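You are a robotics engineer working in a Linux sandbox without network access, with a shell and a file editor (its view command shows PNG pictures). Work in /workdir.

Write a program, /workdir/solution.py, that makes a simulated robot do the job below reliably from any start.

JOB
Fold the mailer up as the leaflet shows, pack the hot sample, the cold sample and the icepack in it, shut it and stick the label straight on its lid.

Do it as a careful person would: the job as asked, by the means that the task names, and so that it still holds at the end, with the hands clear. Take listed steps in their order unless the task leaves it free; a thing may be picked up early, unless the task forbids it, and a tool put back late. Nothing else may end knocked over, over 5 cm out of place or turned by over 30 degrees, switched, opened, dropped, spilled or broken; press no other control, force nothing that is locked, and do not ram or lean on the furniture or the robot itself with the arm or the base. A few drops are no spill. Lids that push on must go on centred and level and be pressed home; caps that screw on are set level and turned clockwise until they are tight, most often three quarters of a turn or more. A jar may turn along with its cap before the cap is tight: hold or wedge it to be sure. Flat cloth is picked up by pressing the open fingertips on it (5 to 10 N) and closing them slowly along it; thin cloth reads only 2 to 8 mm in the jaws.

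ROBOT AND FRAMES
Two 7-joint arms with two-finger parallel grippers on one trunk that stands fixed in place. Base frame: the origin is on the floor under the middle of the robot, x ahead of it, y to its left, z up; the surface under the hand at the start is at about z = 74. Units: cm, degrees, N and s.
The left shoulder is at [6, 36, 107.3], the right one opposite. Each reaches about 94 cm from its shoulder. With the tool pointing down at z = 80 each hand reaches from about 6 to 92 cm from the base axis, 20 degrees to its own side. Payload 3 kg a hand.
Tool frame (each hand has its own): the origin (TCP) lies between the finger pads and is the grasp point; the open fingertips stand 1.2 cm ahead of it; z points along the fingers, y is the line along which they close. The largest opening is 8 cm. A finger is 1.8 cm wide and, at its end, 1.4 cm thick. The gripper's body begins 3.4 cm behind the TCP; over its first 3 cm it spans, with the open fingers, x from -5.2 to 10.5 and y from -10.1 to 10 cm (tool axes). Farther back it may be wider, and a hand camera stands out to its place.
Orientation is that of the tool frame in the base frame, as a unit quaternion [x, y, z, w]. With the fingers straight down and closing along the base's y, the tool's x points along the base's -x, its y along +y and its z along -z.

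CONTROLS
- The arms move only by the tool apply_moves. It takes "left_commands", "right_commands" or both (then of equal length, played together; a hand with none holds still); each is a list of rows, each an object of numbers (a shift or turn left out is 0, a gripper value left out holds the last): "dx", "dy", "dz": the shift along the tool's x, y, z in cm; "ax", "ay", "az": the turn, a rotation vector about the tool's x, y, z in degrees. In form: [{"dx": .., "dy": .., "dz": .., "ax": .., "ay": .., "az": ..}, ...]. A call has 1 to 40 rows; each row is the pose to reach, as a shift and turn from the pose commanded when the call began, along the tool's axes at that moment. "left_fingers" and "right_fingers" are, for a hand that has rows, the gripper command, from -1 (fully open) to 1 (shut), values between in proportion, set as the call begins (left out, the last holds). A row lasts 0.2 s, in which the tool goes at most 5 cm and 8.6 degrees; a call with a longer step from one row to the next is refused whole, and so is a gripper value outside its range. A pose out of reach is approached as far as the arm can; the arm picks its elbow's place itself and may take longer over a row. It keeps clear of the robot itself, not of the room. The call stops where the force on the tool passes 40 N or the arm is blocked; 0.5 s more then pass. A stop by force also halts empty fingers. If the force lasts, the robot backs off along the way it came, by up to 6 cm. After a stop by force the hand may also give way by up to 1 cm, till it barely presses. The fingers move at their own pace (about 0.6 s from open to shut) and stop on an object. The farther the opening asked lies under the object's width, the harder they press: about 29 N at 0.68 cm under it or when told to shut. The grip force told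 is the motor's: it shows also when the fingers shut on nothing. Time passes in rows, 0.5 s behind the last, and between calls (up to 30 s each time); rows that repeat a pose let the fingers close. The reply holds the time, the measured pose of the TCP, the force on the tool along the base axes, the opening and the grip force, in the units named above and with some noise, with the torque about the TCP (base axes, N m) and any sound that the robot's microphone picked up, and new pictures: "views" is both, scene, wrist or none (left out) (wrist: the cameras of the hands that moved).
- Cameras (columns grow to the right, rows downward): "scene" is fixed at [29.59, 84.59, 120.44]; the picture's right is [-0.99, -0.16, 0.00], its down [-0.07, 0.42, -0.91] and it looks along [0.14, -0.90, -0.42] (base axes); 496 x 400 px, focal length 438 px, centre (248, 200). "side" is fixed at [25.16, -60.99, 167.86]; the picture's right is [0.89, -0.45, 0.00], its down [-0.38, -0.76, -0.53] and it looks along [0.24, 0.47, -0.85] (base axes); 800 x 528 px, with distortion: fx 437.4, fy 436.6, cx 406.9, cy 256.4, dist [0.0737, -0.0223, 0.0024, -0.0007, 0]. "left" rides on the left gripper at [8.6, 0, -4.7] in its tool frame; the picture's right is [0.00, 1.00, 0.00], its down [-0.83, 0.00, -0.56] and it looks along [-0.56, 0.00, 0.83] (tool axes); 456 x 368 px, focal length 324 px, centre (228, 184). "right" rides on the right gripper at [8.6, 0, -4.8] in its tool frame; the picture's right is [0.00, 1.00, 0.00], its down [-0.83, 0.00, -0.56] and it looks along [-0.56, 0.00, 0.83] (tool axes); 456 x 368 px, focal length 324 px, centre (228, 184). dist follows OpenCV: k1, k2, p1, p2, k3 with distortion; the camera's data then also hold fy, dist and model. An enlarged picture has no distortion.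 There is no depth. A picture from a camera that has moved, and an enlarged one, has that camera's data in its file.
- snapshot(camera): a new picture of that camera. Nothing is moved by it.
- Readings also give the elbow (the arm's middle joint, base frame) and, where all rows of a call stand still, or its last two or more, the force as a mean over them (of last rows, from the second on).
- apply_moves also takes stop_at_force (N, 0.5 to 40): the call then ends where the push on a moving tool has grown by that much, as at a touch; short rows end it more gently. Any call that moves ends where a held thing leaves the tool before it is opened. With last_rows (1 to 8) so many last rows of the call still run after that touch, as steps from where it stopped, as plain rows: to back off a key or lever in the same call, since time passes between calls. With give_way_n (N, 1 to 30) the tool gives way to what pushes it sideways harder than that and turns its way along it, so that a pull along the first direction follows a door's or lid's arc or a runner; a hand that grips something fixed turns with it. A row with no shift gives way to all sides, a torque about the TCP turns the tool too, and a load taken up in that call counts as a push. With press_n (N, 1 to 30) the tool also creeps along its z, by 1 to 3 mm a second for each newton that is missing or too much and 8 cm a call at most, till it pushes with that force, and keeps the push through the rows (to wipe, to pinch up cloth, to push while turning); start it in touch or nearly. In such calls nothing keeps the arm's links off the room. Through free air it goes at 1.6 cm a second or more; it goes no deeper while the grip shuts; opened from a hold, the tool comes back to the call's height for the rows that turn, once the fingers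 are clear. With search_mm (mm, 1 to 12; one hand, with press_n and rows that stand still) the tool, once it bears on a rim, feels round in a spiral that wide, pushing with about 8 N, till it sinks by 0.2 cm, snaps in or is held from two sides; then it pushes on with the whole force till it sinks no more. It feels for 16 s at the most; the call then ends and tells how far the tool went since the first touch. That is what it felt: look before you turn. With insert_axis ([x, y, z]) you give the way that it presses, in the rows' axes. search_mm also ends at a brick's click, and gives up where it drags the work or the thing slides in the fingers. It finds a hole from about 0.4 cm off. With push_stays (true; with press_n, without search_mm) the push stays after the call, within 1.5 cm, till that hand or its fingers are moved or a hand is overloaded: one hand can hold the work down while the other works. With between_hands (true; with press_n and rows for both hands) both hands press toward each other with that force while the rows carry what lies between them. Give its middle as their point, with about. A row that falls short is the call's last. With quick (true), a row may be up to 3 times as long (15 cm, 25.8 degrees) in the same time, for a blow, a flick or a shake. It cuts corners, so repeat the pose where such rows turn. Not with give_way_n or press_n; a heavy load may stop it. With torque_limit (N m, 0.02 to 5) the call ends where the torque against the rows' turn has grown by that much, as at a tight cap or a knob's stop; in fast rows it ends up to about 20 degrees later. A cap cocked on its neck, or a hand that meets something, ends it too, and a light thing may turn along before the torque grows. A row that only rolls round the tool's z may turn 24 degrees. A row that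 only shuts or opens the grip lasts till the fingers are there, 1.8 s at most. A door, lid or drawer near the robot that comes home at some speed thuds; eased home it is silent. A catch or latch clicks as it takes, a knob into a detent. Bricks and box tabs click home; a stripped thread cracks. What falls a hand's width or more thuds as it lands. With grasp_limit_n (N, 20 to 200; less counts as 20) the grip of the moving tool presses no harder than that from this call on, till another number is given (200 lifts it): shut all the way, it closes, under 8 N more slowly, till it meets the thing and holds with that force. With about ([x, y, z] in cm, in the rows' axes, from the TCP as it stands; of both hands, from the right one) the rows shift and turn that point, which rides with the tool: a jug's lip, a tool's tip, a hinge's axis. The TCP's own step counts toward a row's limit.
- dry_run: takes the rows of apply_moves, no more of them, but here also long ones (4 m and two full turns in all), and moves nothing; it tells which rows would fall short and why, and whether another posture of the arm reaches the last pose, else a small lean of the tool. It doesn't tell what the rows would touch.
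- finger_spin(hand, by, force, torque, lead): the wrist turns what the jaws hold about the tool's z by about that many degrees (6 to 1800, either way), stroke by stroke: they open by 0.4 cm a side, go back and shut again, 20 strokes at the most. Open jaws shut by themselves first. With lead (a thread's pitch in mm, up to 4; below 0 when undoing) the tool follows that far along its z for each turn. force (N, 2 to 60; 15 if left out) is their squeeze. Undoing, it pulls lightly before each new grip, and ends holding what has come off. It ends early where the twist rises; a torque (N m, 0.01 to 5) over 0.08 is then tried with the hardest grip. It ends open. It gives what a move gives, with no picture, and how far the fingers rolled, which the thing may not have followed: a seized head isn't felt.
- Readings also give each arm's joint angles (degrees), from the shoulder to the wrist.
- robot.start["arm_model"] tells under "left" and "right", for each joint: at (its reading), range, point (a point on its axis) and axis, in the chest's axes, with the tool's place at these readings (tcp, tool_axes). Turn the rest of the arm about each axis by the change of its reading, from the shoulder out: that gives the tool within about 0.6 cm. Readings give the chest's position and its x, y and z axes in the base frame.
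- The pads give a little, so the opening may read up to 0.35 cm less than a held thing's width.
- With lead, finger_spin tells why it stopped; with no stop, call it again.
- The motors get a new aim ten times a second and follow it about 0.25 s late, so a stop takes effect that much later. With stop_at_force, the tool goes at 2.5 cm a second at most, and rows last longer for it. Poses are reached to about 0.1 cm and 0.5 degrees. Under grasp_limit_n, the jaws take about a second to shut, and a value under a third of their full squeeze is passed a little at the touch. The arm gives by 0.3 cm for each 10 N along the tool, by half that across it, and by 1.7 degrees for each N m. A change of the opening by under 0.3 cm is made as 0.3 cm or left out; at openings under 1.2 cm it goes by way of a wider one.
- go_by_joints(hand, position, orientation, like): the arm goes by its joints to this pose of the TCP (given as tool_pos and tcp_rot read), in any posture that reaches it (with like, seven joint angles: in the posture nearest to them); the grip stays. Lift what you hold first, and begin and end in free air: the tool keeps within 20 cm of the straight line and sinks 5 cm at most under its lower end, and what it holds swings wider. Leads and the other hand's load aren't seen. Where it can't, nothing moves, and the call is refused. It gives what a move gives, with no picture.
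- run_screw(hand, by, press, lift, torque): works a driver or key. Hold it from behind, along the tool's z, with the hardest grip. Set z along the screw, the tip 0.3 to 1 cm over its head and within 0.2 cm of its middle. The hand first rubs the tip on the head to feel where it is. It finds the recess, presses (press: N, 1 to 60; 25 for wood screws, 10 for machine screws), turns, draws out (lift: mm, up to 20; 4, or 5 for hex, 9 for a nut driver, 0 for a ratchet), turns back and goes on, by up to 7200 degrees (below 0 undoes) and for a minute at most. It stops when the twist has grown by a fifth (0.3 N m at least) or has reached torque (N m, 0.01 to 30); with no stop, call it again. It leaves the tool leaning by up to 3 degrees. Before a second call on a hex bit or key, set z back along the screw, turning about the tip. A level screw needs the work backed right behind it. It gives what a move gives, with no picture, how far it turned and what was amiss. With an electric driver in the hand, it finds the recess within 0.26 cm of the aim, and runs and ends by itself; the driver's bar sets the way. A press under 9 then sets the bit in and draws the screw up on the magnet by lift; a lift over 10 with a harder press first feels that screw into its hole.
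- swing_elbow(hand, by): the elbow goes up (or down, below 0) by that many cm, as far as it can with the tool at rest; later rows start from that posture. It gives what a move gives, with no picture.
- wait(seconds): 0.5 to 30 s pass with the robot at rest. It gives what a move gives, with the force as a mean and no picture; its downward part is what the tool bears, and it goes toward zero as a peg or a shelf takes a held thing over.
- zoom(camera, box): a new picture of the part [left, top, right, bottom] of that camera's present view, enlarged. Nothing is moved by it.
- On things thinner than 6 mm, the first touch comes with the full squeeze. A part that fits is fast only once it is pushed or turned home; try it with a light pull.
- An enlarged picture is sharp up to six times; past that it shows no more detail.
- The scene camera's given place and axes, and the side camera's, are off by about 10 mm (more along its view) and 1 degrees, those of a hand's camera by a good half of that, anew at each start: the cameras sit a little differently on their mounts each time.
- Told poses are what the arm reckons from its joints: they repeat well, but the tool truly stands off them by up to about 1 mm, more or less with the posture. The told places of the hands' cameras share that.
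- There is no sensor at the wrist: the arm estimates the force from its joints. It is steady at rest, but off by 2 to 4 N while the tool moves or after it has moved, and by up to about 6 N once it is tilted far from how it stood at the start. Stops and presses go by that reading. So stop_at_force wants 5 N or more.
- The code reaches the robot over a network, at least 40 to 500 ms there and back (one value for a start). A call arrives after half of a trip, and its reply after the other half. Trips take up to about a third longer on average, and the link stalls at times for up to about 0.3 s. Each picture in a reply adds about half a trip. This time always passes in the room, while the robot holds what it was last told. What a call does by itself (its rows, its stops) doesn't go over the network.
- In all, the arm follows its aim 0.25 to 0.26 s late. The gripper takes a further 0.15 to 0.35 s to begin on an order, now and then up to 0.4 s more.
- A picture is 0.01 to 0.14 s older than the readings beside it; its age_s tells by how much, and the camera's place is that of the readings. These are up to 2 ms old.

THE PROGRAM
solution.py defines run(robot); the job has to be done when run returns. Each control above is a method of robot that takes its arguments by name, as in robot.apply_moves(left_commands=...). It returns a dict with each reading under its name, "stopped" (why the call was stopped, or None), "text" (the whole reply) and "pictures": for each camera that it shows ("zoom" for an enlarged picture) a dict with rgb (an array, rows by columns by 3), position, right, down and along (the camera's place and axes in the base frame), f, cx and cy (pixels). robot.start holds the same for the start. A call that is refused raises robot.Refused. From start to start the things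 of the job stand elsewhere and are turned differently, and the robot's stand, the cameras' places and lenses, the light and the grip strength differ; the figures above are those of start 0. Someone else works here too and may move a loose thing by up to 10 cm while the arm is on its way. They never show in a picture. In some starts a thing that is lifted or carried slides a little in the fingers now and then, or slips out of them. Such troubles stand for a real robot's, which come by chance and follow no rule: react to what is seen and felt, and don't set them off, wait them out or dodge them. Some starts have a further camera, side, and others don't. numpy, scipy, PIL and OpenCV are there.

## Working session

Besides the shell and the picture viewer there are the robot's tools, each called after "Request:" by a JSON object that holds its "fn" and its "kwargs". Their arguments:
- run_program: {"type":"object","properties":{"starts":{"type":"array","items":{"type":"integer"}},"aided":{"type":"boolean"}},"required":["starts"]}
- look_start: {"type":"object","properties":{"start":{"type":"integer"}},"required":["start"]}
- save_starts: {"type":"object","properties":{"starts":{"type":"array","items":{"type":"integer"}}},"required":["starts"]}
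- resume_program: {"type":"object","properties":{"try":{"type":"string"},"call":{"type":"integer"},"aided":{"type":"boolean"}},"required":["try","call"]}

Start 0 reads:
time_s: 0.0
left_tool_pos: [46.87, 24.38, 102.03]
left_tcp_rot: [0.0, 1.0, 0.0, 0.0]
left_wrist_force: [0.0, 0.0, 0.0]
left_wrist_torque: [0.0, 0.0, 0.0]
left_opening: 8.01
left_gripper_force: 0.0
left_joint angles: [8.0, -17.6, 7.7, 145.6, 3.0, 51.9, 13.6]
left_elbow: [4.12, 35.09, 139.91]
right_tool_pos: [52.85, -10.93, 98.13]
right_tcp_rot: [0.0, 1.0, 0.0, 0.0]
right_wrist_force: [0.0, 0.0, 0.0]
right_wrist_torque: [0.0, 0.0, 0.0]
right_opening: 8.01
right_gripper_force: 0.1
right_joint angles: [23.2, 3.6, 5.0, 128.2, -0.4, 48.1, 28.4]
right_elbow: [15.11, -31.3, 138.31]
chest position: [0.0, 0.0, 107.3]
chest axes: [[1.0, 0.0, 0.0], [0.0, 1.0, 0.0], [0.0, 0.0, 1.0]]
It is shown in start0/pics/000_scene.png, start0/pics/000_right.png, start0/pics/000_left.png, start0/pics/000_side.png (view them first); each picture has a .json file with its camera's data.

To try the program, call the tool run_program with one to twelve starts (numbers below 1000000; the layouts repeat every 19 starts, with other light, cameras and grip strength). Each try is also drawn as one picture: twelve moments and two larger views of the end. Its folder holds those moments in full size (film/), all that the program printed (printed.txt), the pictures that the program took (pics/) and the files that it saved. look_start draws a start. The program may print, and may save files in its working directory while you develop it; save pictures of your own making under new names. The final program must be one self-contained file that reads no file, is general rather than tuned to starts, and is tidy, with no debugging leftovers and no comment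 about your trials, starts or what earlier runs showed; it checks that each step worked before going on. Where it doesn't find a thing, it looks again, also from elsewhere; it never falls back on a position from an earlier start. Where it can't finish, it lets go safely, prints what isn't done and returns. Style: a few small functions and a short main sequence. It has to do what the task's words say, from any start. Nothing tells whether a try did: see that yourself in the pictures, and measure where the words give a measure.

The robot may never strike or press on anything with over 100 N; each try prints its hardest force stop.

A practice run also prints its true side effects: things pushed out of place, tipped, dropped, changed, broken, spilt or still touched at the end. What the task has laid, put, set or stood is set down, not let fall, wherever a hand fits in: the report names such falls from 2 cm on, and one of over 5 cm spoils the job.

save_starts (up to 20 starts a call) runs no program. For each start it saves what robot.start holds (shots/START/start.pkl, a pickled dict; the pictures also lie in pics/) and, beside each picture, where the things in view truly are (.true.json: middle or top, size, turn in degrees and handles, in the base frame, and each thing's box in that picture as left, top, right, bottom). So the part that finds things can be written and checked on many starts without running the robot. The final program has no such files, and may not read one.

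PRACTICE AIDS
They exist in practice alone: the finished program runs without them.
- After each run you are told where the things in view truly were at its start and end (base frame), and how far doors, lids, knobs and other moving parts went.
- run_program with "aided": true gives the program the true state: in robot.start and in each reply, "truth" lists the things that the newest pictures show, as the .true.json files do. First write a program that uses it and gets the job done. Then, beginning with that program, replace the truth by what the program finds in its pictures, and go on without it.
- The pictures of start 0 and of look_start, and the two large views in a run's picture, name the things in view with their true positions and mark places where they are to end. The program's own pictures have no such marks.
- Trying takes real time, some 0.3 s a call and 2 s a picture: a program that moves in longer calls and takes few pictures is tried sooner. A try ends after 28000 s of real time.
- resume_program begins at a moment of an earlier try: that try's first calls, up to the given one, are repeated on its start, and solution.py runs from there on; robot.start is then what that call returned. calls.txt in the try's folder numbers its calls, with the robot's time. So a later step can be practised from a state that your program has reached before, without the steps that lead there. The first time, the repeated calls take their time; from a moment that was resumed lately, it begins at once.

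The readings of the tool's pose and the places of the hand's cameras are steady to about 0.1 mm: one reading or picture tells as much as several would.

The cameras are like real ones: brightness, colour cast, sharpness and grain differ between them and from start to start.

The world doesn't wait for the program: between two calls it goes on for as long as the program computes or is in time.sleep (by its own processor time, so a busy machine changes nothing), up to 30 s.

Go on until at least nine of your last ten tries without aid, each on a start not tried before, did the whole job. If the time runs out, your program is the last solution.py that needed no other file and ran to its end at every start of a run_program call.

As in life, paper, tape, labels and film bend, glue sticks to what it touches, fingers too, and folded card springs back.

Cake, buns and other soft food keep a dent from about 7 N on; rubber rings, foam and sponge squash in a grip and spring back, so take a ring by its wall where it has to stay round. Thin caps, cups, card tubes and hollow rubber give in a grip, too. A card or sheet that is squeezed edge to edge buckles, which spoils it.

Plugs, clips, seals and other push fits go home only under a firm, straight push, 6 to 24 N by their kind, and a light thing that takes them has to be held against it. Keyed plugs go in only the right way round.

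```bash
cd /workdir; ls -laR . | head -50; cat start0/pics/*.json; nproc; free -g; python3 -c "import sys,numpy,scipy,cv2;print(sys.version,numpy.__version__,scipy.__version__,cv2.__version__)"
```

```text
.:
total 16
drwxr-xr-x  4 agent agent 4096 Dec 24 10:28 .
drwxr-xr-x 22 root  root  4096 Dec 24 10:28 ..
drwxr-xr-x  2 agent agent 4096 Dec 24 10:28 pics
drwxr-xr-x  3 agent agent 4096 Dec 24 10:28 start0

./pics:
total 8
drwxr-xr-x 2 agent agent 4096 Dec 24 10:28 .
drwxr-xr-x 4 agent agent 4096 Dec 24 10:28 ..

./start0:
total 12
drwxr-xr-x 3 agent agent 4096 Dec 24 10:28 .
drwxr-xr-x 4 agent agent 4096 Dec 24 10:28 ..
drwxr-xr-x 2 agent agent 4096 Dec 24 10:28 pics

./start0/pics:
total 1432
drwxr-xr-x 2 agent agent   4096 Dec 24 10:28 .
drwxr-xr-x 3 agent agent   4096 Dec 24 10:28 ..
-rw-r--r-- 1 agent agent    194 Jan  1  1970 000_left.json
-rw-r--r-- 1 agent agent 227086 Jan  1  1970 000_left.png
-rw-r--r-- 1 agent agent    194 Jan  1  1970 000_right.json
-rw-r--r-- 1 agent agent 191827 Jan  1  1970 000_right.png
-rw-r--r-- 1 agent agent    197 Jan  1  1970 000_scene.json
-rw-r--r-- 1 agent agent 334979 Jan  1  1970 000_scene.png
-rw-r--r-- 1 agent agent    275 Jan  1  1970 000_side.json
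-rw-r--r-- 1 agent agent 681988 Jan  1  1970 000_side.png
{"position": [38.21, 24.37, 106.68], "right": [-0.0024, 1.0, -0.0005], "down": [0.8274, 0.0022, 0.5616], "along": [0.5616, 0.0009, -0.8274], "f": 324.3, "cx": 228.0, "cy": 184.0, "age_s": 0.018}{"position": [44.3, -10.89, 102.87], "right": [-0.0023, 1.0, -0.0006], "down": [0.8276, 0.0022, 0.5614], "along": [0.5614, 0.0008, -0.8276], "f": 324.3, "cx": 228.0, "cy": 184.0, "age_s": 0.042}{"position": [29.59, 84.59, 120.44], "right": [-0.9875, -0.1578, 0.0], "down": [-0.0666, 0.4169, -0.9065], "along": [0.1431, -0.8952, -0.4221], "f": 437.9, "cx": 248.0, "cy": 200.0, "age_s": 0.027}{"position": [25.16, -60.99, 167.86], "right": [0.8934, -0.4494, 0.0], "down": [-0.3819, -0.7592, -0.5271], "along": [0.2369, 0.4709, -0.8498], "f": 437.4, "cx": 406.9, "cy": 256.4, "fy": 436.6, "dist": [0.0737, -0.0223, 0.0024, -0.0007, 0], "model": "radial", "age_s": 0.05}2
               total        used        free      shared  buff/cache   available
Mem:               3           0           3           0           0           3
Swap:              0           0           0
3.13.15 (main, Aug  5 2026, 12:25:43) [GCC 15.3.0] 2.3.5 1.16.1 4.12.0
```

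View /workdir/start0/pics/000_scene.png

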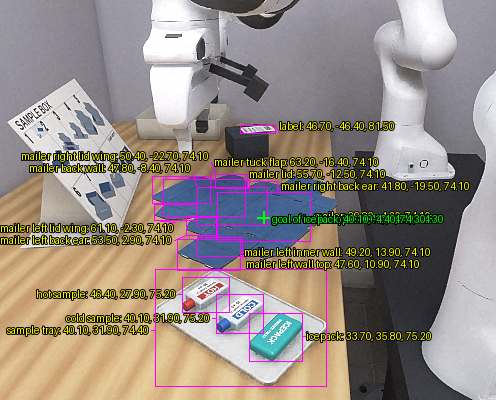

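View /workdir/start0/pics/000_side.png

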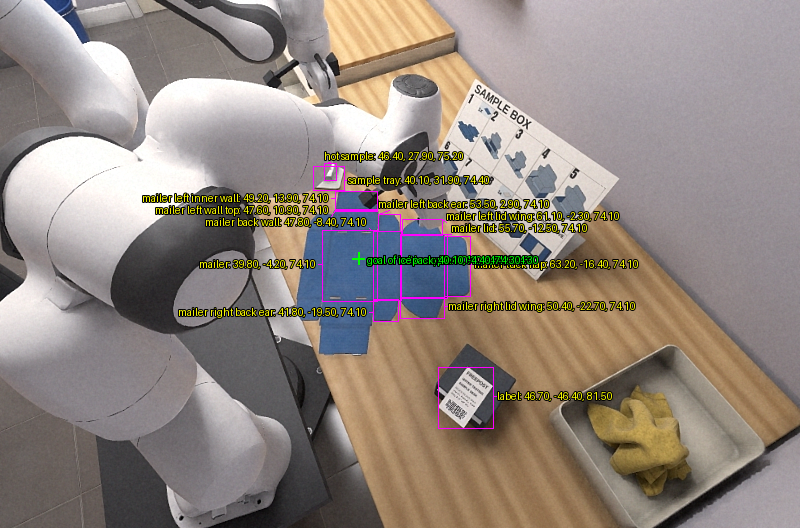

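View /workdir/start0/pics/000_left.png

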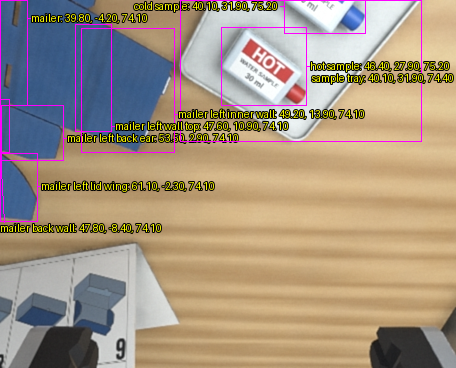

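View /workdir/start0/pics/000_right.png

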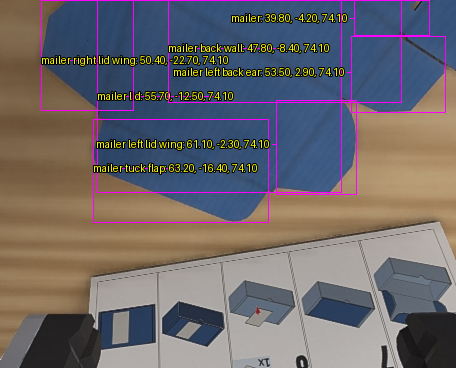

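Request:
{"fn": "save_starts", "kwargs": {"starts": [0,1,2,3,4,5,6,7,8,9,10,11,12,13,14,15,16,17,18]}}

```text
shots/0: start.pkl, pics/000_scene.true.json, pics/000_right.true.json, pics/000_left.true.json, pics/000_side.true.json
shots/1: start.pkl, pics/000_scene.true.json, pics/000_right.true.json, pics/000_left.true.json, pics/000_side.true.json
shots/2: start.pkl, pics/000_scene.true.json, pics/000_right.true.json, pics/000_left.true.json, pics/000_side.true.json
shots/3: start.pkl, pics/000_scene.true.json, pics/000_right.true.json, pics/000_left.true.json, pics/000_side.true.json
shots/4: start.pkl, pics/000_scene.true.json, pics/000_right.true.json, pics/000_left.true.json, pics/000_side.true.json
shots/5: start.pkl, pics/000_scene.true.json, pics/000_right.true.json, pics/000_left.true.json, pics/000_side.true.json
shots/6: start.pkl, pics/000_scene.true.json, pics/000_right.true.json, pics/000_left.true.json, pics/000_side.true.json
shots/7: start.pkl, pics/000_scene.true.json, pics/000_right.true.json, pics/000_left.true.json, pics/000_side.true.json
shots/8: start.pkl, pics/000_scene.true.json, pics/000_right.true.json, pics/000_left.true.json, pics/000_side.true.json
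shots/9: start.pkl, pics/000_scene.true.json, pics/000_right.true.json, pics/000_left.true.json, pics/000_side.true.json
shots/10: start.pkl, pics/000_scene.true.json, pics/000_right.true.json, pics/000_left.true.json, pics/000_side.true.json
shots/11: start.pkl, pics/000_scene.true.json, pics/000_right.true.json, pics/000_left.true.json, pics/000_side.true.json
shots/12: start.pkl, pics/000_scene.true.json, pics/000_right.true.json, pics/000_left.true.json, pics/000_side.true.json
shots/13: start.pkl, pics/000_scene.true.json, pics/000_right.true.json, pics/000_left.true.json, pics/000_side.true.json
shots/14: start.pkl, pics/000_scene.true.json, pics/000_right.true.json, pics/000_left.true.json, pics/000_side.true.json
shots/15: start.pkl, pics/000_scene.true.json, pics/000_right.true.json, pics/000_left.true.json, pics/000_side.true.json
shots/16: start.pkl, pics/000_scene.true.json, pics/000_right.true.json, pics/000_left.true.json, pics/000_side.true.json
shots/17: start.pkl, pics/000_scene.true.json, pics/000_right.true.json, pics/000_left.true.json, pics/000_side.true.json
shots/18: start.pkl, pics/000_scene.true.json, pics/000_right.true.json, pics/000_left.true.json, pics/000_side.true.json
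```

```bash
cd /workdir; ls shots/0 shots/0/pics; cat shots/0/pics/000_side.true.json; echo; python3 -c "
import pickle
s=pickle.load(open('shots/0/start.pkl','rb'))
for k,v in s.items():
    if k!='pictures': print(k,':',v)
for k,v in s['pictures'].items():
    print(k,{a:(b if a!='rgb' else b.shape) for a,b in v.items()})
"
```

```text
shots/0:
pics
start.pkl

shots/0/pics:
000_left.json
000_left.png
000_left.true.json
000_right.json
000_right.png
000_right.true.json
000_scene.json
000_scene.png
000_scene.true.json
000_side.json
000_side.png
000_side.true.json
{"time_s": 0.0, "things": [{"name": "mailer", "centre": [39.8, -4.2, 74.1], "size": [20.6, 11.8, 0.3], "yaw": -117.0, "tilt": 0, "foot_top_z": [74.0, 74.3], "box": [322, 230, 377, 301]}, {"name": "hot sample", "centre": [46.4, 27.9, 75.2], "size": [8.2, 4.0, 1.7], "yaw": 55.0, "tilt": 0, "foot_top_z": [74.4, 76.1], "box": [324, 163, 336, 180]}, {"name": "mailer inside", "top": [40.1, -4.4, 74.3], "size": [16.2, 9.1], "yaw": -117.0}, {"name": "cold sample", "centre": [40.1, 31.9, 75.2], "size": [8.2, 4.0, 1.7], "yaw": 58.0, "tilt": 0, "foot_top_z": [74.4, 76.1]}, {"name": "icepack", "centre": [33.7, 35.8, 75.2], "size": [8.2, 4.4, 1.7], "yaw": 61.0, "tilt": 0, "foot_top_z": [74.4, 76.1]}, {"name": "label", "centre": [46.7, -46.4, 81.5], "size": [6.0, 10.0, 0.0], "yaw": -66.0, "tilt": 0, "foot_top_z": [81.4, 81.6], "box": [438, 367, 493, 428]}, {"name": "mailer lid", "centre": [55.7, -12.5, 74.1], "moves": "turns", "axis": [-0.46, -0.89, 0.0], "pivot": [50.6, -9.8, 74.1], "now": -0.0, "shut_open": [90.0, 0.0], "box": [400, 234, 447, 298]}, {"name": "mailer back wall", "centre": [47.8, -8.4, 74.1], "moves": "turns", "axis": [-0.46, -0.89, 0.0], "pivot": [45.0, -6.9, 74.1], "now": -0.0, "shut_open": [90.0, 0.0], "box":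 [373, 231, 401, 300]}, {"name": "mailer tuck flap", "centre": [63.2, -16.4, 74.1], "handles": [[65.0, -17.3, 74.1]], "moves": "turns", "axis": [-0.46, -0.89, 0.0], "pivot": [60.7, -15.1, 74.1], "now": -0.0, "shut_open": [90.0, 0.0], "box": [444, 236, 470, 296]}, {"name": "mailer left lid wing", "centre": [61.1, -2.3, 74.1], "handles": [[63.2, -0.8, 74.1]], "moves": "turns", "axis": [0.89, -0.46, 0.0], "pivot": [59.8, -4.2, 74.1], "now": 0.0, "shut_open": [90.0, 0.0], "box": [402, 219, 442, 235]}, {"name": "mailer right lid wing", "centre": [50.4, -22.7, 74.1], "handles": [[50.4, -25.3, 74.1]], "moves": "turns", "axis": [-0.89, 0.46, 0.0], "pivot": [51.3, -20.6, 74.1], "now": 0.0, "shut_open": [90.0, 0.0], "box": [400, 297, 444, 318]}, {"name": "mailer left back ear", "centre": [53.5, 2.9, 74.1], "handles": [[54.1, 4.9, 74.1]], "moves": "turns", "axis": [0.89, -0.46, 0.0], "pivot": [52.5, 0.5, 74.1], "now": 0.0, "shut_open": [90.0, 0.0], "box": [378, 214, 400, 231]}, {"name": "mailer right back ear", "centre": [41.8, -19.5, 74.1], "handles": [[40.5, -21.2, 74.1]], "moves": "turns", "axis": [-0.89, 0.46, 0.0], "pivot": [43.2, -17.3, 74.1], "now": 0.0, "shut_open": [90.0, 0.0], "box": [373, 299, 398, 321]}, {"name": "sample tray", "centre": [40.1, 31.9, 74.4], "size": [15.0, 24.0, 0.9], "yaw": 58.0, "tilt": 0, "foot_top_z": [74.0, 74.9], "box": [313, 166, 344, 190]}, {"name": "mailer left inner wall", "centre": [49.2, 13.9, 74.1], "handles": [[50.2, 16.0, 74.1]], "moves": "turns", "axis": [0.89, -0.46, 0.0], "pivot": [47.7, 11.2, 74.1], "now": 0.0, "shut_open": [90.0, 0.0], "box": [335, 191, 377, 210]}, {"name": "mailer left wall top", "centre": [47.6, 10.9, 74.1], "moves": "turns", "axis": [0.89, -0.46, 0.0], "pivot": [47.4, 10.6, 74.1], "now": 0.0, "shut_open": [90.0, 0.0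], "box": [335, 209, 377, 211]}]}
stopped : None
text : time_s: 0.0
left_tool_pos: [46.87, 24.38, 102.03]
left_tcp_rot: [0.0, 1.0, 0.0, 0.0]
left_wrist_force: [0.0, 0.0, 0.0]
left_wrist_torque: [0.0, 0.0, 0.0]
left_opening: 8.01
left_gripper_force: 0.0
left_joint angles: [8.0, -17.6, 7.7, 145.6, 3.0, 51.9, 13.6]
left_elbow: [4.12, 35.09, 139.91]
right_tool_pos: [52.85, -10.93, 98.13]
right_tcp_rot: [0.0, 1.0, 0.0, 0.0]
right_wrist_force: [0.0, 0.0, 0.0]
right_wrist_torque: [0.0, 0.0, 0.0]
right_opening: 8.01
right_gripper_force: 0.1
right_joint angles: [23.2, 3.6, 5.0, 128.2, -0.4, 48.1, 28.4]
right_elbow: [15.11, -31.3, 138.31]
chest position: [0.0, 0.0, 107.3]
chest axes: [[1.0, 0.0, 0.0], [0.0, 1.0, 0.0], [0.0, 0.0, 1.0]]
time_s : 0.0
left_tool_pos : [46.87, 24.38, 102.03]
left_tcp_rot : [0.0, 1.0, 0.0, 0.0]
left_wrist_force : [0.0, 0.0, 0.0]
left_wrist_torque : [0.0, 0.0, 0.0]
left_opening : 8.01
left_gripper_force : 0.0
left_joint angles : [8.0, -17.6, 7.7, 145.6, 3.0, 51.9, 13.6]
left_elbow : [4.12, 35.09, 139.91]
right_tool_pos : [52.85, -10.93, 98.13]
right_tcp_rot : [0.0, 1.0, 0.0, 0.0]
right_wrist_force : [0.0, 0.0, 0.0]
right_wrist_torque : [0.0, 0.0, 0.0]
right_opening : 8.01
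right_gripper_force : 0.1
right_joint angles : [23.2, 3.6, 5.0, 128.2, -0.4, 48.1, 28.4]
right_elbow : [15.11, -31.3, 138.31]
chest position : [0.0, 0.0, 107.3]
chest axes : [[1.0, 0.0, 0.0], [0.0, 1.0, 0.0], [0.0, 0.0, 1.0]]
arm_model : {'left': {'at': [8.02, -17.62, 7.75, 145.57, 3.0, 51.93, 13.57], 'range': [[-164.0, 164.0], [-99.0, 99.0], [-164.0, 164.0], [6.0, 174.0], [-164.0, 164.0], [-33.0, 179.0], [-209.0, 119.0]], 'point': [[6.0, 36.0, 0.0], [6.0, 36.0, 0.0], [-3.47, 37.34, 30.12], [4.09, 35.15, 32.59], [38.31, 26.44, 15.41], [38.31, 26.44, 15.41], [46.87, 24.37, 4.71]], 'axis': [[0.0, 0.0, -1.0], [0.1396, 0.9902, 0.0], [0.2998, -0.0423, -0.9531], [0.2655, 0.9633, 0.0408], [-0.7654, 0.1848, 0.6165], [0.2345, 0.9721, -0.0004], [-0.0001, 0.0004, 1.0]], 'slides': [False, False, False, False, False, False, False], 'tcp': [46.87, 24.37, -5.29], 'tool_axes': [[-1.0, -0.0001, -0.0001], [-0.0001, 1.0, -0.0004], [0.0001, -0.0004, -1.0]]}, 'right': {'at': [23.2, 3.64, 4.98, 128.24, -0.42, 48.15, 28.44], 'range': [[-164.0, 164.0], [-99.0, 99.0], [-164.0, 164.0], [6.0, 174.0], [-164.0, 164.0], [-33.0, 179.0], [-209.0, 119.0]], 'point': [[6.0, -36.0, 0.0], [6.0, -36.0, 0.0], [7.85, -35.21, 31.54], [15.1, -31.32, 31.01], [45.12, -15.13, 11.53], [45.12, -15.13, 11.53], [52.85, -10.94, 0.82]], 'axis': [[0.0, 0.0, 1.0], [-0.3939, 0.9192, 0.0], [0.0584, 0.025, 0.998], [-0.472, 0.8816, 0.0055], [0.6547, 0.3547, -0.6675], [-0.4763, 0.8793, 0.0001], [-0.0003, -0.0001, -1.0]], 'slides': [False, False, False, False, False, False, False], 'tcp': [52.85, -10.94, -9.18], 'tool_axes': [[-1.0, -0.0001, 0.0003], [-0.0001, 1.0, -0.0001], [-0.0003, -0.0001, -1.0]]}}
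scene {'position': array([ 29.59,  84.59, 120.44]), 'right': array([-0.9875, -0.1578,  0.    ]), 'down': array([-0.0666,  0.4169, -0.9065]), 'along': array([ 0.1431, -0.8952, -0.4221]), 'f': 437.9, 'cx': 248.0, 'cy': 200.0, 'age_s': 0.027, 'rgb': (400, 496, 3)}
right {'position': array([ 44.3 , -10.89, 102.87]), 'right': array([-2.3e-03,  1.0e+00, -6.0e-04]), 'down': array([0.8276, 0.0022, 0.5614]), 'along': array([ 5.614e-01,  8.000e-04, -8.276e-01]), 'f': 324.3, 'cx': 228.0, 'cy': 184.0, 'age_s': 0.042, 'rgb': (368, 456, 3)}
left {'position': array([ 38.21,  24.37, 106.68]), 'right': array([-2.4e-03,  1.0e+00, -5.0e-04]), 'down': array([0.8274, 0.0022, 0.5616]), 'along': array([ 0.5616,  0.0009, -0.8274]), 'f': 324.3, 'cx': 228.0, 'cy': 184.0, 'age_s': 0.018, 'rgb': (368, 456, 3)}
side {'position': array([ 25.16, -60.99, 167.86]), 'right': array([ 0.8934, -0.4494,  0.    ]), 'down': array([-0.3819, -0.7592, -0.5271]), 'along': array([ 0.2369,  0.4709, -0.8498]), 'f': 437.4, 'cx': 406.9, 'cy': 256.4, 'fy': 436.6, 'dist': array([ 0.0737, -0.0223,  0.0024, -0.0007,  0.    ]), 'model': 'radial', 'age_s': 0.05, 'rgb': (528, 800, 3)}
```

```bash
cd /workdir; cat > dump.py <<'E'
import pickle,json,glob
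for i in range(19):
    s=pickle.load(open(f'shots/{i}/start.pkl','rb'))
    th={}
    for f in glob.glob(f'shots/{i}/pics/*.true.json'):
        for t in json.load(open(f))['things']: th[t['name']]=t
    print('---',i,list(s['pictures']),s['left_tool_pos'],s['right_tool_pos'],s['chest position'], s['pictures']['scene']['position'])
    for n,t in th.items():
        if 'size' in t: print('   ',n,t.get('centre',t.get('top')),t['size'],t['yaw'],t.get('tilt'))
E
python3 dump.py; python3 - <<'E'
import json,glob
th={}
for f in glob.glob('shots/*/pics/*.true.json'):
    for t in json.load(open(f))['things']: th.setdefault(t['name'],0); th[t['name']]+=1
print(th)
E
```

```text
--- 0 ['scene', 'right', 'left', 'side'] [46.87, 24.38, 102.03] [52.85, -10.93, 98.13] [0.0, 0.0, 107.3] [ 29.59  84.59 120.44]
    mailer [39.8, -4.2, 74.1] [20.6, 11.8, 0.3] -117.0 0
    hot sample [46.4, 27.9, 75.2] [8.2, 4.0, 1.7] 55.0 0
    mailer inside [40.1, -4.4, 74.3] [16.2, 9.1] -117.0 None
    cold sample [40.1, 31.9, 75.2] [8.2, 4.0, 1.7] 58.0 0
    icepack [33.7, 35.8, 75.2] [8.2, 4.4, 1.7] 61.0 0
    label [46.7, -46.4, 81.5] [6.0, 10.0, 0.0] -66.0 0
    sample tray [40.1, 31.9, 74.4] [15.0, 24.0, 0.9] 58.0 0
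--- 1 ['scene', 'right', 'left', 'side'] [58.94, 30.04, 106.28] [65.68, -20.95, 99.27] [-0.02, 0.03, 107.29] [  6.94  69.76 113.05]
    mailer [55.2, 0.8, 74.1] [20.6, 11.8, 0.3] -144.0 0
    hot sample [47.3, 24.8, 75.2] [8.2, 4.0, 1.7] -53.0 0
    mailer inside [55.5, 0.5, 74.3] [16.2, 9.1] -144.0 None
    cold sample [53.1, 29.5, 75.2] [8.2, 4.0, 1.7] -50.0 0
    icepack [58.8, 34.3, 75.2] [8.2, 4.4, 1.7] -47.0 0
    label [56.6, -38.3, 81.5] [6.0, 10.0, 0.0] -110.0 0
    label feeder [59.8, -39.4, 77.7] [12.0, 11.8, 7.5] -110.0 0
    sample tray [53.1, 29.5, 74.4] [15.0, 24.0, 0.9] -50.0 0
--- 2 ['scene', 'right', 'left', 'side'] [45.97, 23.43, 100.28] [53.42, -16.43, 105.36] [-0.0, 0.0, 107.31] [ 36.04  84.56 124.87]
    mailer [41.0, -11.1, 74.1] [20.6, 11.8, 0.3] -100.0 0
    hot sample [47.9, 28.8, 75.2] [8.2, 4.0, 1.7] 68.0 0
    mailer inside [41.4, -11.2, 74.3] [16.2, 9.1] -100.0 None
    cold sample [40.8, 31.2, 75.2] [8.2, 4.0, 1.7] 71.0 0
    icepack [33.7, 33.6, 75.2] [8.2, 4.4, 1.7] 74.0 0
    label [47.0, -46.6, 81.5] [6.0, 10.0, 0.0] -74.0 0
    sample tray [40.8, 31.2, 74.4] [15.0, 24.0, 0.9] 71.0 0
--- 3 ['scene', 'right', 'left', 'side'] [40.25, 34.34, 100.59] [47.93, -7.61, 99.94] [0.01, 0.01, 107.31] [  0.   110.75 140.32]
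    mailer [50.0, 1.9, 74.1] [20.6, 11.8, 0.3] -124.0 0
    hot sample [54.6, 34.8, 75.2] [8.2, 4.0, 1.7] 76.0 0
    mailer inside [50.3, 1.7, 74.3] [16.2, 9.1] -124.0 None
    cold sample [47.2, 36.1, 75.2] [8.2, 4.0, 1.7] 79.0 0
    icepack [39.9, 37.5, 75.2] [8.2, 4.4, 1.7] 82.0 0
    label [58.4, -32.2, 81.5] [6.0, 10.0, 0.0] -110.0 0
    sample tray [47.2, 36.1, 74.4] [15.0, 24.0, 0.9] 79.0 0
--- 4 ['scene', 'right', 'left', 'side'] [42.07, 38.57, 107.36] [48.01, -7.25, 101.46] [-0.02, -0.04, 107.32] [ 31.09  94.31 126.85]
    mailer [41.0, 8.3, 74.1] [20.6, 11.8, 0.3] -61.0 0
    hot sample [43.3, 41.9, 75.2] [8.2, 4.0, 1.7] -109.0 0
    mailer inside [41.4, 8.5, 74.3] [16.2, 9.1] -61.0 None
    cold sample [50.5, 39.8, 75.2] [8.2, 4.0, 1.7] -106.0 0
    icepack [57.7, 37.7, 75.2] [8.2, 4.4, 1.7] -103.0 0
    label [46.3, -32.1, 81.5] [6.0, 10.0, 0.0] -100.0 0
    sample tray [50.5, 39.8, 74.4] [15.0, 24.0, 0.9] -106.0 0
    label feeder [49.5, -32.6, 77.7] [12.0, 11.8, 7.5] -100.0 0
--- 5 ['scene', 'right', 'left', 'side'] [56.45, 32.82, 101.55] [58.59, -11.2, 105.74] [-0.01, 0.01, 107.32] [ 14.66 119.89 114.84]
    mailer [48.7, -4.1, 74.1] [20.6, 11.8, 0.3] -107.0 0
    hot sample [54.5, 27.4, 75.2] [8.2, 4.0, 1.7] 17.0 0
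    mailer inside [49.1, -4.2, 74.3] [16.2, 9.1] -107.0 None
    cold sample [52.0, 34.5, 75.2] [8.2, 4.0, 1.7] 20.0 0
    icepack [49.4, 41.6, 75.2] [8.2, 4.4, 1.7] 23.0 0
    label [58.7, -43.6, 81.5] [6.0, 10.0, 0.0] -121.0 0
    sample tray [52.0, 34.5, 74.4] [15.0, 24.0, 0.9] 20.0 0
--- 6 ['scene', 'right', 'left', 'side'] [55.95, 37.82, 98.6] [61.92, -16.39, 98.84] [-0.0, 0.01, 107.29] [ -1.63  69.51 114.68]
    mailer [49.0, -3.7, 74.1] [20.6, 11.8, 0.3] -80.0 0
    hot sample [56.5, 39.3, 75.2] [8.2, 4.0, 1.7] 96.0 0
    mailer inside [49.4, -3.6, 74.3] [16.2, 9.1] -80.0 None
    cold sample [49.1, 38.2, 75.2] [8.2, 4.0, 1.7] 99.0 0
    icepack [41.7, 37.1, 75.2] [8.2, 4.4, 1.7] 102.0 0
    label [63.1, -39.0, 81.5] [6.0, 10.0, 0.0] -88.0 0
    sample tray [49.1, 38.2, 74.4] [15.0, 24.0, 0.9] 99.0 0
    label feeder [66.4, -38.8, 77.7] [12.0, 11.8, 7.5] -88.0 0
--- 7 ['scene', 'right', 'left', 'side'] [49.82, 38.59, 102.49] [55.99, -3.84, 108.03] [0.01, -0.0, 107.3] [  1.24 123.92 121.88]
    mailer [51.4, -0.5, 74.1] [20.6, 11.8, 0.3] -23.0 0
    hot sample [43.2, 47.8, 75.2] [8.2, 4.0, 1.7] -141.0 0
    mailer inside [51.6, -0.2, 74.3] [16.2, 9.1] -23.0 None
    cold sample [48.2, 42.2, 75.2] [8.2, 4.0, 1.7] -138.0 0
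    icepack [53.2, 36.6, 75.2] [8.2, 4.4, 1.7] -135.0 0
    label [57.3, -32.7, 81.5] [6.0, 10.0, 0.0] -103.0 0
    sample tray [48.2, 42.2, 74.4] [15.0, 24.0, 0.9] -138.0 0
--- 8 ['scene', 'right', 'left', 'side'] [42.64, 29.42, 98.63] [48.33, -4.58, 97.98] [-0.0, -0.0, 107.31] [ 16.38  88.38 104.63]
    mailer [41.1, 2.6, 74.1] [20.6, 11.8, 0.3] -116.0 0
    hot sample [59.9, 36.3, 75.2] [8.2, 4.0, 1.7] 69.0 0
    mailer inside [41.5, 2.4, 74.3] [16.2, 9.1] -116.0 None
    cold sample [52.8, 38.7, 75.2] [8.2, 4.0, 1.7] 72.0 0
    icepack [45.7, 41.1, 75.2] [8.2, 4.4, 1.7] 75.0 0
    label [53.0, -35.6, 81.5] [6.0, 10.0, 0.0] -83.0 0
    sample tray [52.8, 38.7, 74.4] [15.0, 24.0, 0.9] 72.0 0
--- 9 ['scene', 'right', 'left', 'side'] [47.31, 38.42, 101.5] [68.06, -13.81, 107.19] [-0.02, -0.01, 107.29] [  3.82  85.33 114.76]
    mailer [40.4, 1.6, 74.1] [20.6, 11.8, 0.3] -109.0 0
    hot sample [52.0, 47.3, 75.2] [8.2, 4.0, 1.7] -161.0 0
    mailer inside [40.7, 1.4, 74.3] [16.2, 9.1] -109.0 None
    cold sample [54.8, 40.3, 75.2] [8.2, 4.0, 1.7] -158.0 0
    icepack [57.5, 33.3, 75.2] [8.2, 4.4, 1.7] -155.0 0
    label [48.4, -36.0, 81.5] [6.0, 10.0, 0.0] -92.0 0
    sample tray [54.8, 40.3, 74.4] [15.0, 24.0, 0.9] -158.0 0
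    sample box leaflet [80.8, -0.2, 87.3] [42.0, 19.3, 26.5] -89.0 0
--- 10 ['scene', 'right', 'left', 'side'] [51.39, 38.22, 103.94] [52.8, -3.93, 99.67] [-0.01, -0.0, 107.29] [ -1.44  88.73 110.1 ]
    mailer [45.0, 6.6, 74.1] [20.6, 11.8, 0.3] -126.0 0
    hot sample [41.6, 49.1, 75.2] [8.2, 4.0, 1.7] -145.0 0
    mailer inside [45.3, 6.4, 74.3] [16.2, 9.1] -126.0 None
    cold sample [46.2, 43.2, 75.2] [8.2, 4.0, 1.7] -142.0 0
    icepack [50.9, 37.4, 75.2] [8.2, 4.4, 1.7] -139.0 0
    label [54.8, -34.1, 81.5] [6.0, 10.0, 0.0] -98.0 0
    sample tray [46.2, 43.2, 74.4] [15.0, 24.0, 0.9] -142.0 0
--- 11 ['scene', 'right', 'left', 'side'] [45.8, 23.84, 97.91] [60.65, -11.29, 103.52] [-0.01, -0.01, 107.3] [ 21.45  84.28 114.92]
    mailer [52.8, -8.0, 74.1] [20.6, 11.8, 0.3] -93.0 0
    hot sample [55.3, 41.4, 75.2] [8.2, 4.0, 1.7] -106.0 0
    mailer inside [53.2, -8.0, 74.3] [16.2, 9.1] -93.0 None
    cold sample [62.6, 39.7, 75.2] [8.2, 4.0, 1.7] -103.0 0
    icepack [69.9, 38.0, 75.2] [8.2, 4.4, 1.7] -100.0 0
    label [60.4, -36.9, 81.5] [6.0, 10.0, 0.0] -110.0 0
    sample tray [62.6, 39.7, 74.4] [15.0, 24.0, 0.9] -103.0 0
--- 12 ['scene', 'right', 'left', 'side'] [61.72, 17.52, 101.19] [51.72, -33.09, 103.44] [-0.0, -0.01, 107.29] [  7.   103.35 119.76]
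    mailer [52.4, -16.1, 74.1] [20.6, 11.8, 0.3] -83.0 0
    hot sample [49.0, 26.9, 75.2] [8.2, 4.0, 1.7] -117.0 0
    mailer inside [52.8, -16.0, 74.3] [16.2, 9.1] -83.0 None
    cold sample [55.9, 23.8, 75.2] [8.2, 4.0, 1.7] -114.0 0
    icepack [62.7, 20.6, 75.2] [8.2, 4.4, 1.7] -111.0 0
    label [58.8, -52.1, 81.5] [6.0, 10.0, 0.0] -65.0 0
    sample tray [55.9, 23.8, 74.4] [15.0, 24.0, 0.9] -114.0 0
    label feeder [61.8, -50.7, 77.7] [12.0, 11.8, 7.5] -65.0 0
--- 13 ['scene', 'right', 'left', 'side'] [63.21, 29.35, 107.32] [50.1, -15.56, 101.68] [0.02, -0.01, 107.3] [ 22.49  86.57 114.19]
    mailer [52.7, -5.1, 74.1] [20.6, 11.8, 0.3] -69.0 0
    hot sample [59.3, 24.1, 75.2] [8.2, 4.0, 1.7] 35.0 0
    mailer inside [53.1, -5.0, 74.3] [16.2, 9.1] -69.0 None
    cold sample [54.7, 30.0, 75.2] [8.2, 4.0, 1.7] 38.0 0
    icepack [50.1, 35.9, 75.2] [8.2, 4.4, 1.7] 41.0 0
    label [62.8, -41.4, 81.5] [6.0, 10.0, 0.0] -98.0 0
    sample tray [54.7, 30.0, 74.4] [15.0, 24.0, 0.9] 38.0 0
--- 14 ['scene', 'right', 'left', 'side'] [51.9, 30.63, 98.27] [52.28, -20.91, 106.31] [-0.0, 0.01, 107.3] [ -7.22  -0.64 147.79]
    mailer [40.0, -7.4, 74.1] [20.6, 11.8, 0.3] -104.0 0
    hot sample [43.0, 31.6, 75.2] [8.2, 4.0, 1.7] -134.0 0
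    mailer inside [40.4, -7.5, 74.3] [16.2, 9.1] -104.0 None
    cold sample [48.6, 26.7, 75.2] [8.2, 4.0, 1.7] -131.0 0
    icepack [54.3, 21.7, 75.2] [8.2, 4.4, 1.7] -128.0 0
    label [53.4, -43.9, 81.5] [6.0, 10.0, 0.0] -106.0 0
    sample tray [48.6, 26.7, 74.4] [15.0, 24.0, 0.9] -131.0 0
--- 15 ['scene', 'right', 'left', 'side'] [52.77, 45.51, 104.17] [64.09, -4.03, 108.41] [0.0, -0.0, 107.28] [ 14.73  90.5  115.82]
    mailer [43.7, 0.5, 74.1] [20.6, 11.8, 0.3] -111.0 0
    hot sample [45.9, 49.1, 75.2] [8.2, 4.0, 1.7] -140.0 0
    mailer inside [44.1, 0.3, 74.3] [16.2, 9.1] -111.0 None
    cold sample [51.0, 43.6, 75.2] [8.2, 4.0, 1.7] -137.0 0
    icepack [56.2, 38.2, 75.2] [8.2, 4.4, 1.7] -134.0 0
    label [54.4, -31.8, 81.5] [6.0, 10.0, 0.0] -115.0 0
    sample tray [51.0, 43.6, 74.4] [15.0, 24.0, 0.9] -137.0 0
    sample box leaflet [87.0, 4.5, 87.3] [42.0, 19.3, 26.5] -86.0 0
--- 16 ['scene', 'right', 'left', 'side'] [52.49, 29.76, 105.5] [67.64, -16.5, 106.12] [-0.0, 0.0, 107.31] [ -2.48 121.94 112.17]
    mailer [38.5, -7.3, 74.1] [20.6, 11.8, 0.3] -88.0 0
    hot sample [56.5, 29.9, 75.2] [8.2, 4.0, 1.7] 12.0 0
    mailer inside [38.9, -7.3, 74.3] [16.2, 9.1] -88.0 None
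    cold sample [54.6, 37.1, 75.2] [8.2, 4.0, 1.7] 15.0 0
    icepack [52.7, 44.4, 75.2] [8.2, 4.4, 1.7] 18.0 0
    label [46.2, -41.2, 81.5] [6.0, 10.0, 0.0] -115.0 0
    sample box leaflet [80.9, -15.8, 87.3] [42.0, 19.3, 26.5] -105.0 0
    sample tray [54.6, 37.1, 74.4] [15.0, 24.0, 0.9] 15.0 0
--- 17 ['scene', 'right', 'left', 'side'] [46.66, 24.35, 97.84] [62.55, -21.89, 99.94] [-0.0, 0.01, 107.31] [ 20.18  83.3  118.37]
    mailer [47.1, -7.4, 74.1] [20.6, 11.8, 0.3] -76.0 0
    hot sample [48.4, 36.2, 75.2] [8.2, 4.0, 1.7] -140.0 0
    mailer inside [47.5, -7.3, 74.3] [16.2, 9.1] -76.0 None
    cold sample [53.5, 30.7, 75.2] [8.2, 4.0, 1.7] -137.0 0
    icepack [58.6, 25.2, 75.2] [8.2, 4.4, 1.7] -134.0 0
    label [53.2, -39.8, 81.5] [6.0, 10.0, 0.0] -81.0 0
    sample tray [53.5, 30.7, 74.4] [15.0, 24.0, 0.9] -137.0 0
    label feeder [56.4, -39.3, 77.7] [12.0, 11.8, 7.5] -81.0 0
--- 18 ['scene', 'right', 'left', 'side'] [47.61, 30.51, 101.42] [54.98, -10.99, 98.34] [-0.0, -0.02, 107.29] [ 65.45  97.5  109.51]
    mailer [53.5, -0.5, 74.1] [20.6, 11.8, 0.3] -52.0 0
    hot sample [67.1, 30.3, 75.2] [8.2, 4.0, 1.7] 14.0 0
    mailer inside [53.8, -0.3, 74.3] [16.2, 9.1] -52.0 None
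    cold sample [64.9, 37.5, 75.2] [8.2, 4.0, 1.7] 17.0 0
    icepack [62.8, 44.7, 75.2] [8.2, 4.4, 1.7] 20.0 0
    label [63.4, -36.2, 81.5] [6.0, 10.0, 0.0] -113.0 0
{'mailer': 76, 'hot sample': 76, 'mailer inside': 76, 'cold sample': 76, 'icepack': 76, 'label': 76, 'mailer right outer wall': 52, 'mailer right back ear': 72, 'mailer right wall top': 36, 'sample tray': 72, 'mailer back wall': 64, 'mailer right inner wall': 32, 'mailer right front ear': 28, 'mailer right lid wing': 60, 'mailer front wall': 20, 'mailer lid': 52, 'mailer left inner wall': 48, 'mailer left front ear': 20, 'mailer left wall top': 40, 'mailer left back ear': 40, 'mailer tuck flap': 40, 'label feeder': 20, 'sample box leaflet': 12, 'mailer left outer wall': 20, 'mailer left lid wing': 32}
```

```bash
cd /workdir; python3 - <<'E'
from PIL import Image
import pickle
for cam,(w,h) in (('side',(800,528)),('scene',(496,400))):
    for part in range(2):
        ids=list(range(19))[part*10:part*10+10]
        cols=3 if cam=='side' else 4
        sc=0.8 if cam=='side' else 1
        W,H=int(w*sc),int(h*sc)
        M=Image.new('RGB',(W*cols,H*((len(ids)+cols-1)//cols)))
        for k,i in enumerate(ids):
            s=pickle.load(open(f'shots/{i}/start.pkl','rb'))
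            if cam in s['pictures']:
                M.paste(Image.fromarray(s['pictures'][cam]['rgb']).resize((W,H)),(k%cols*W,k//cols*H))
        M.save(f'/tmp/m_{cam}{part}.jpg',quality=90)
E
```

```text
(no output)
```

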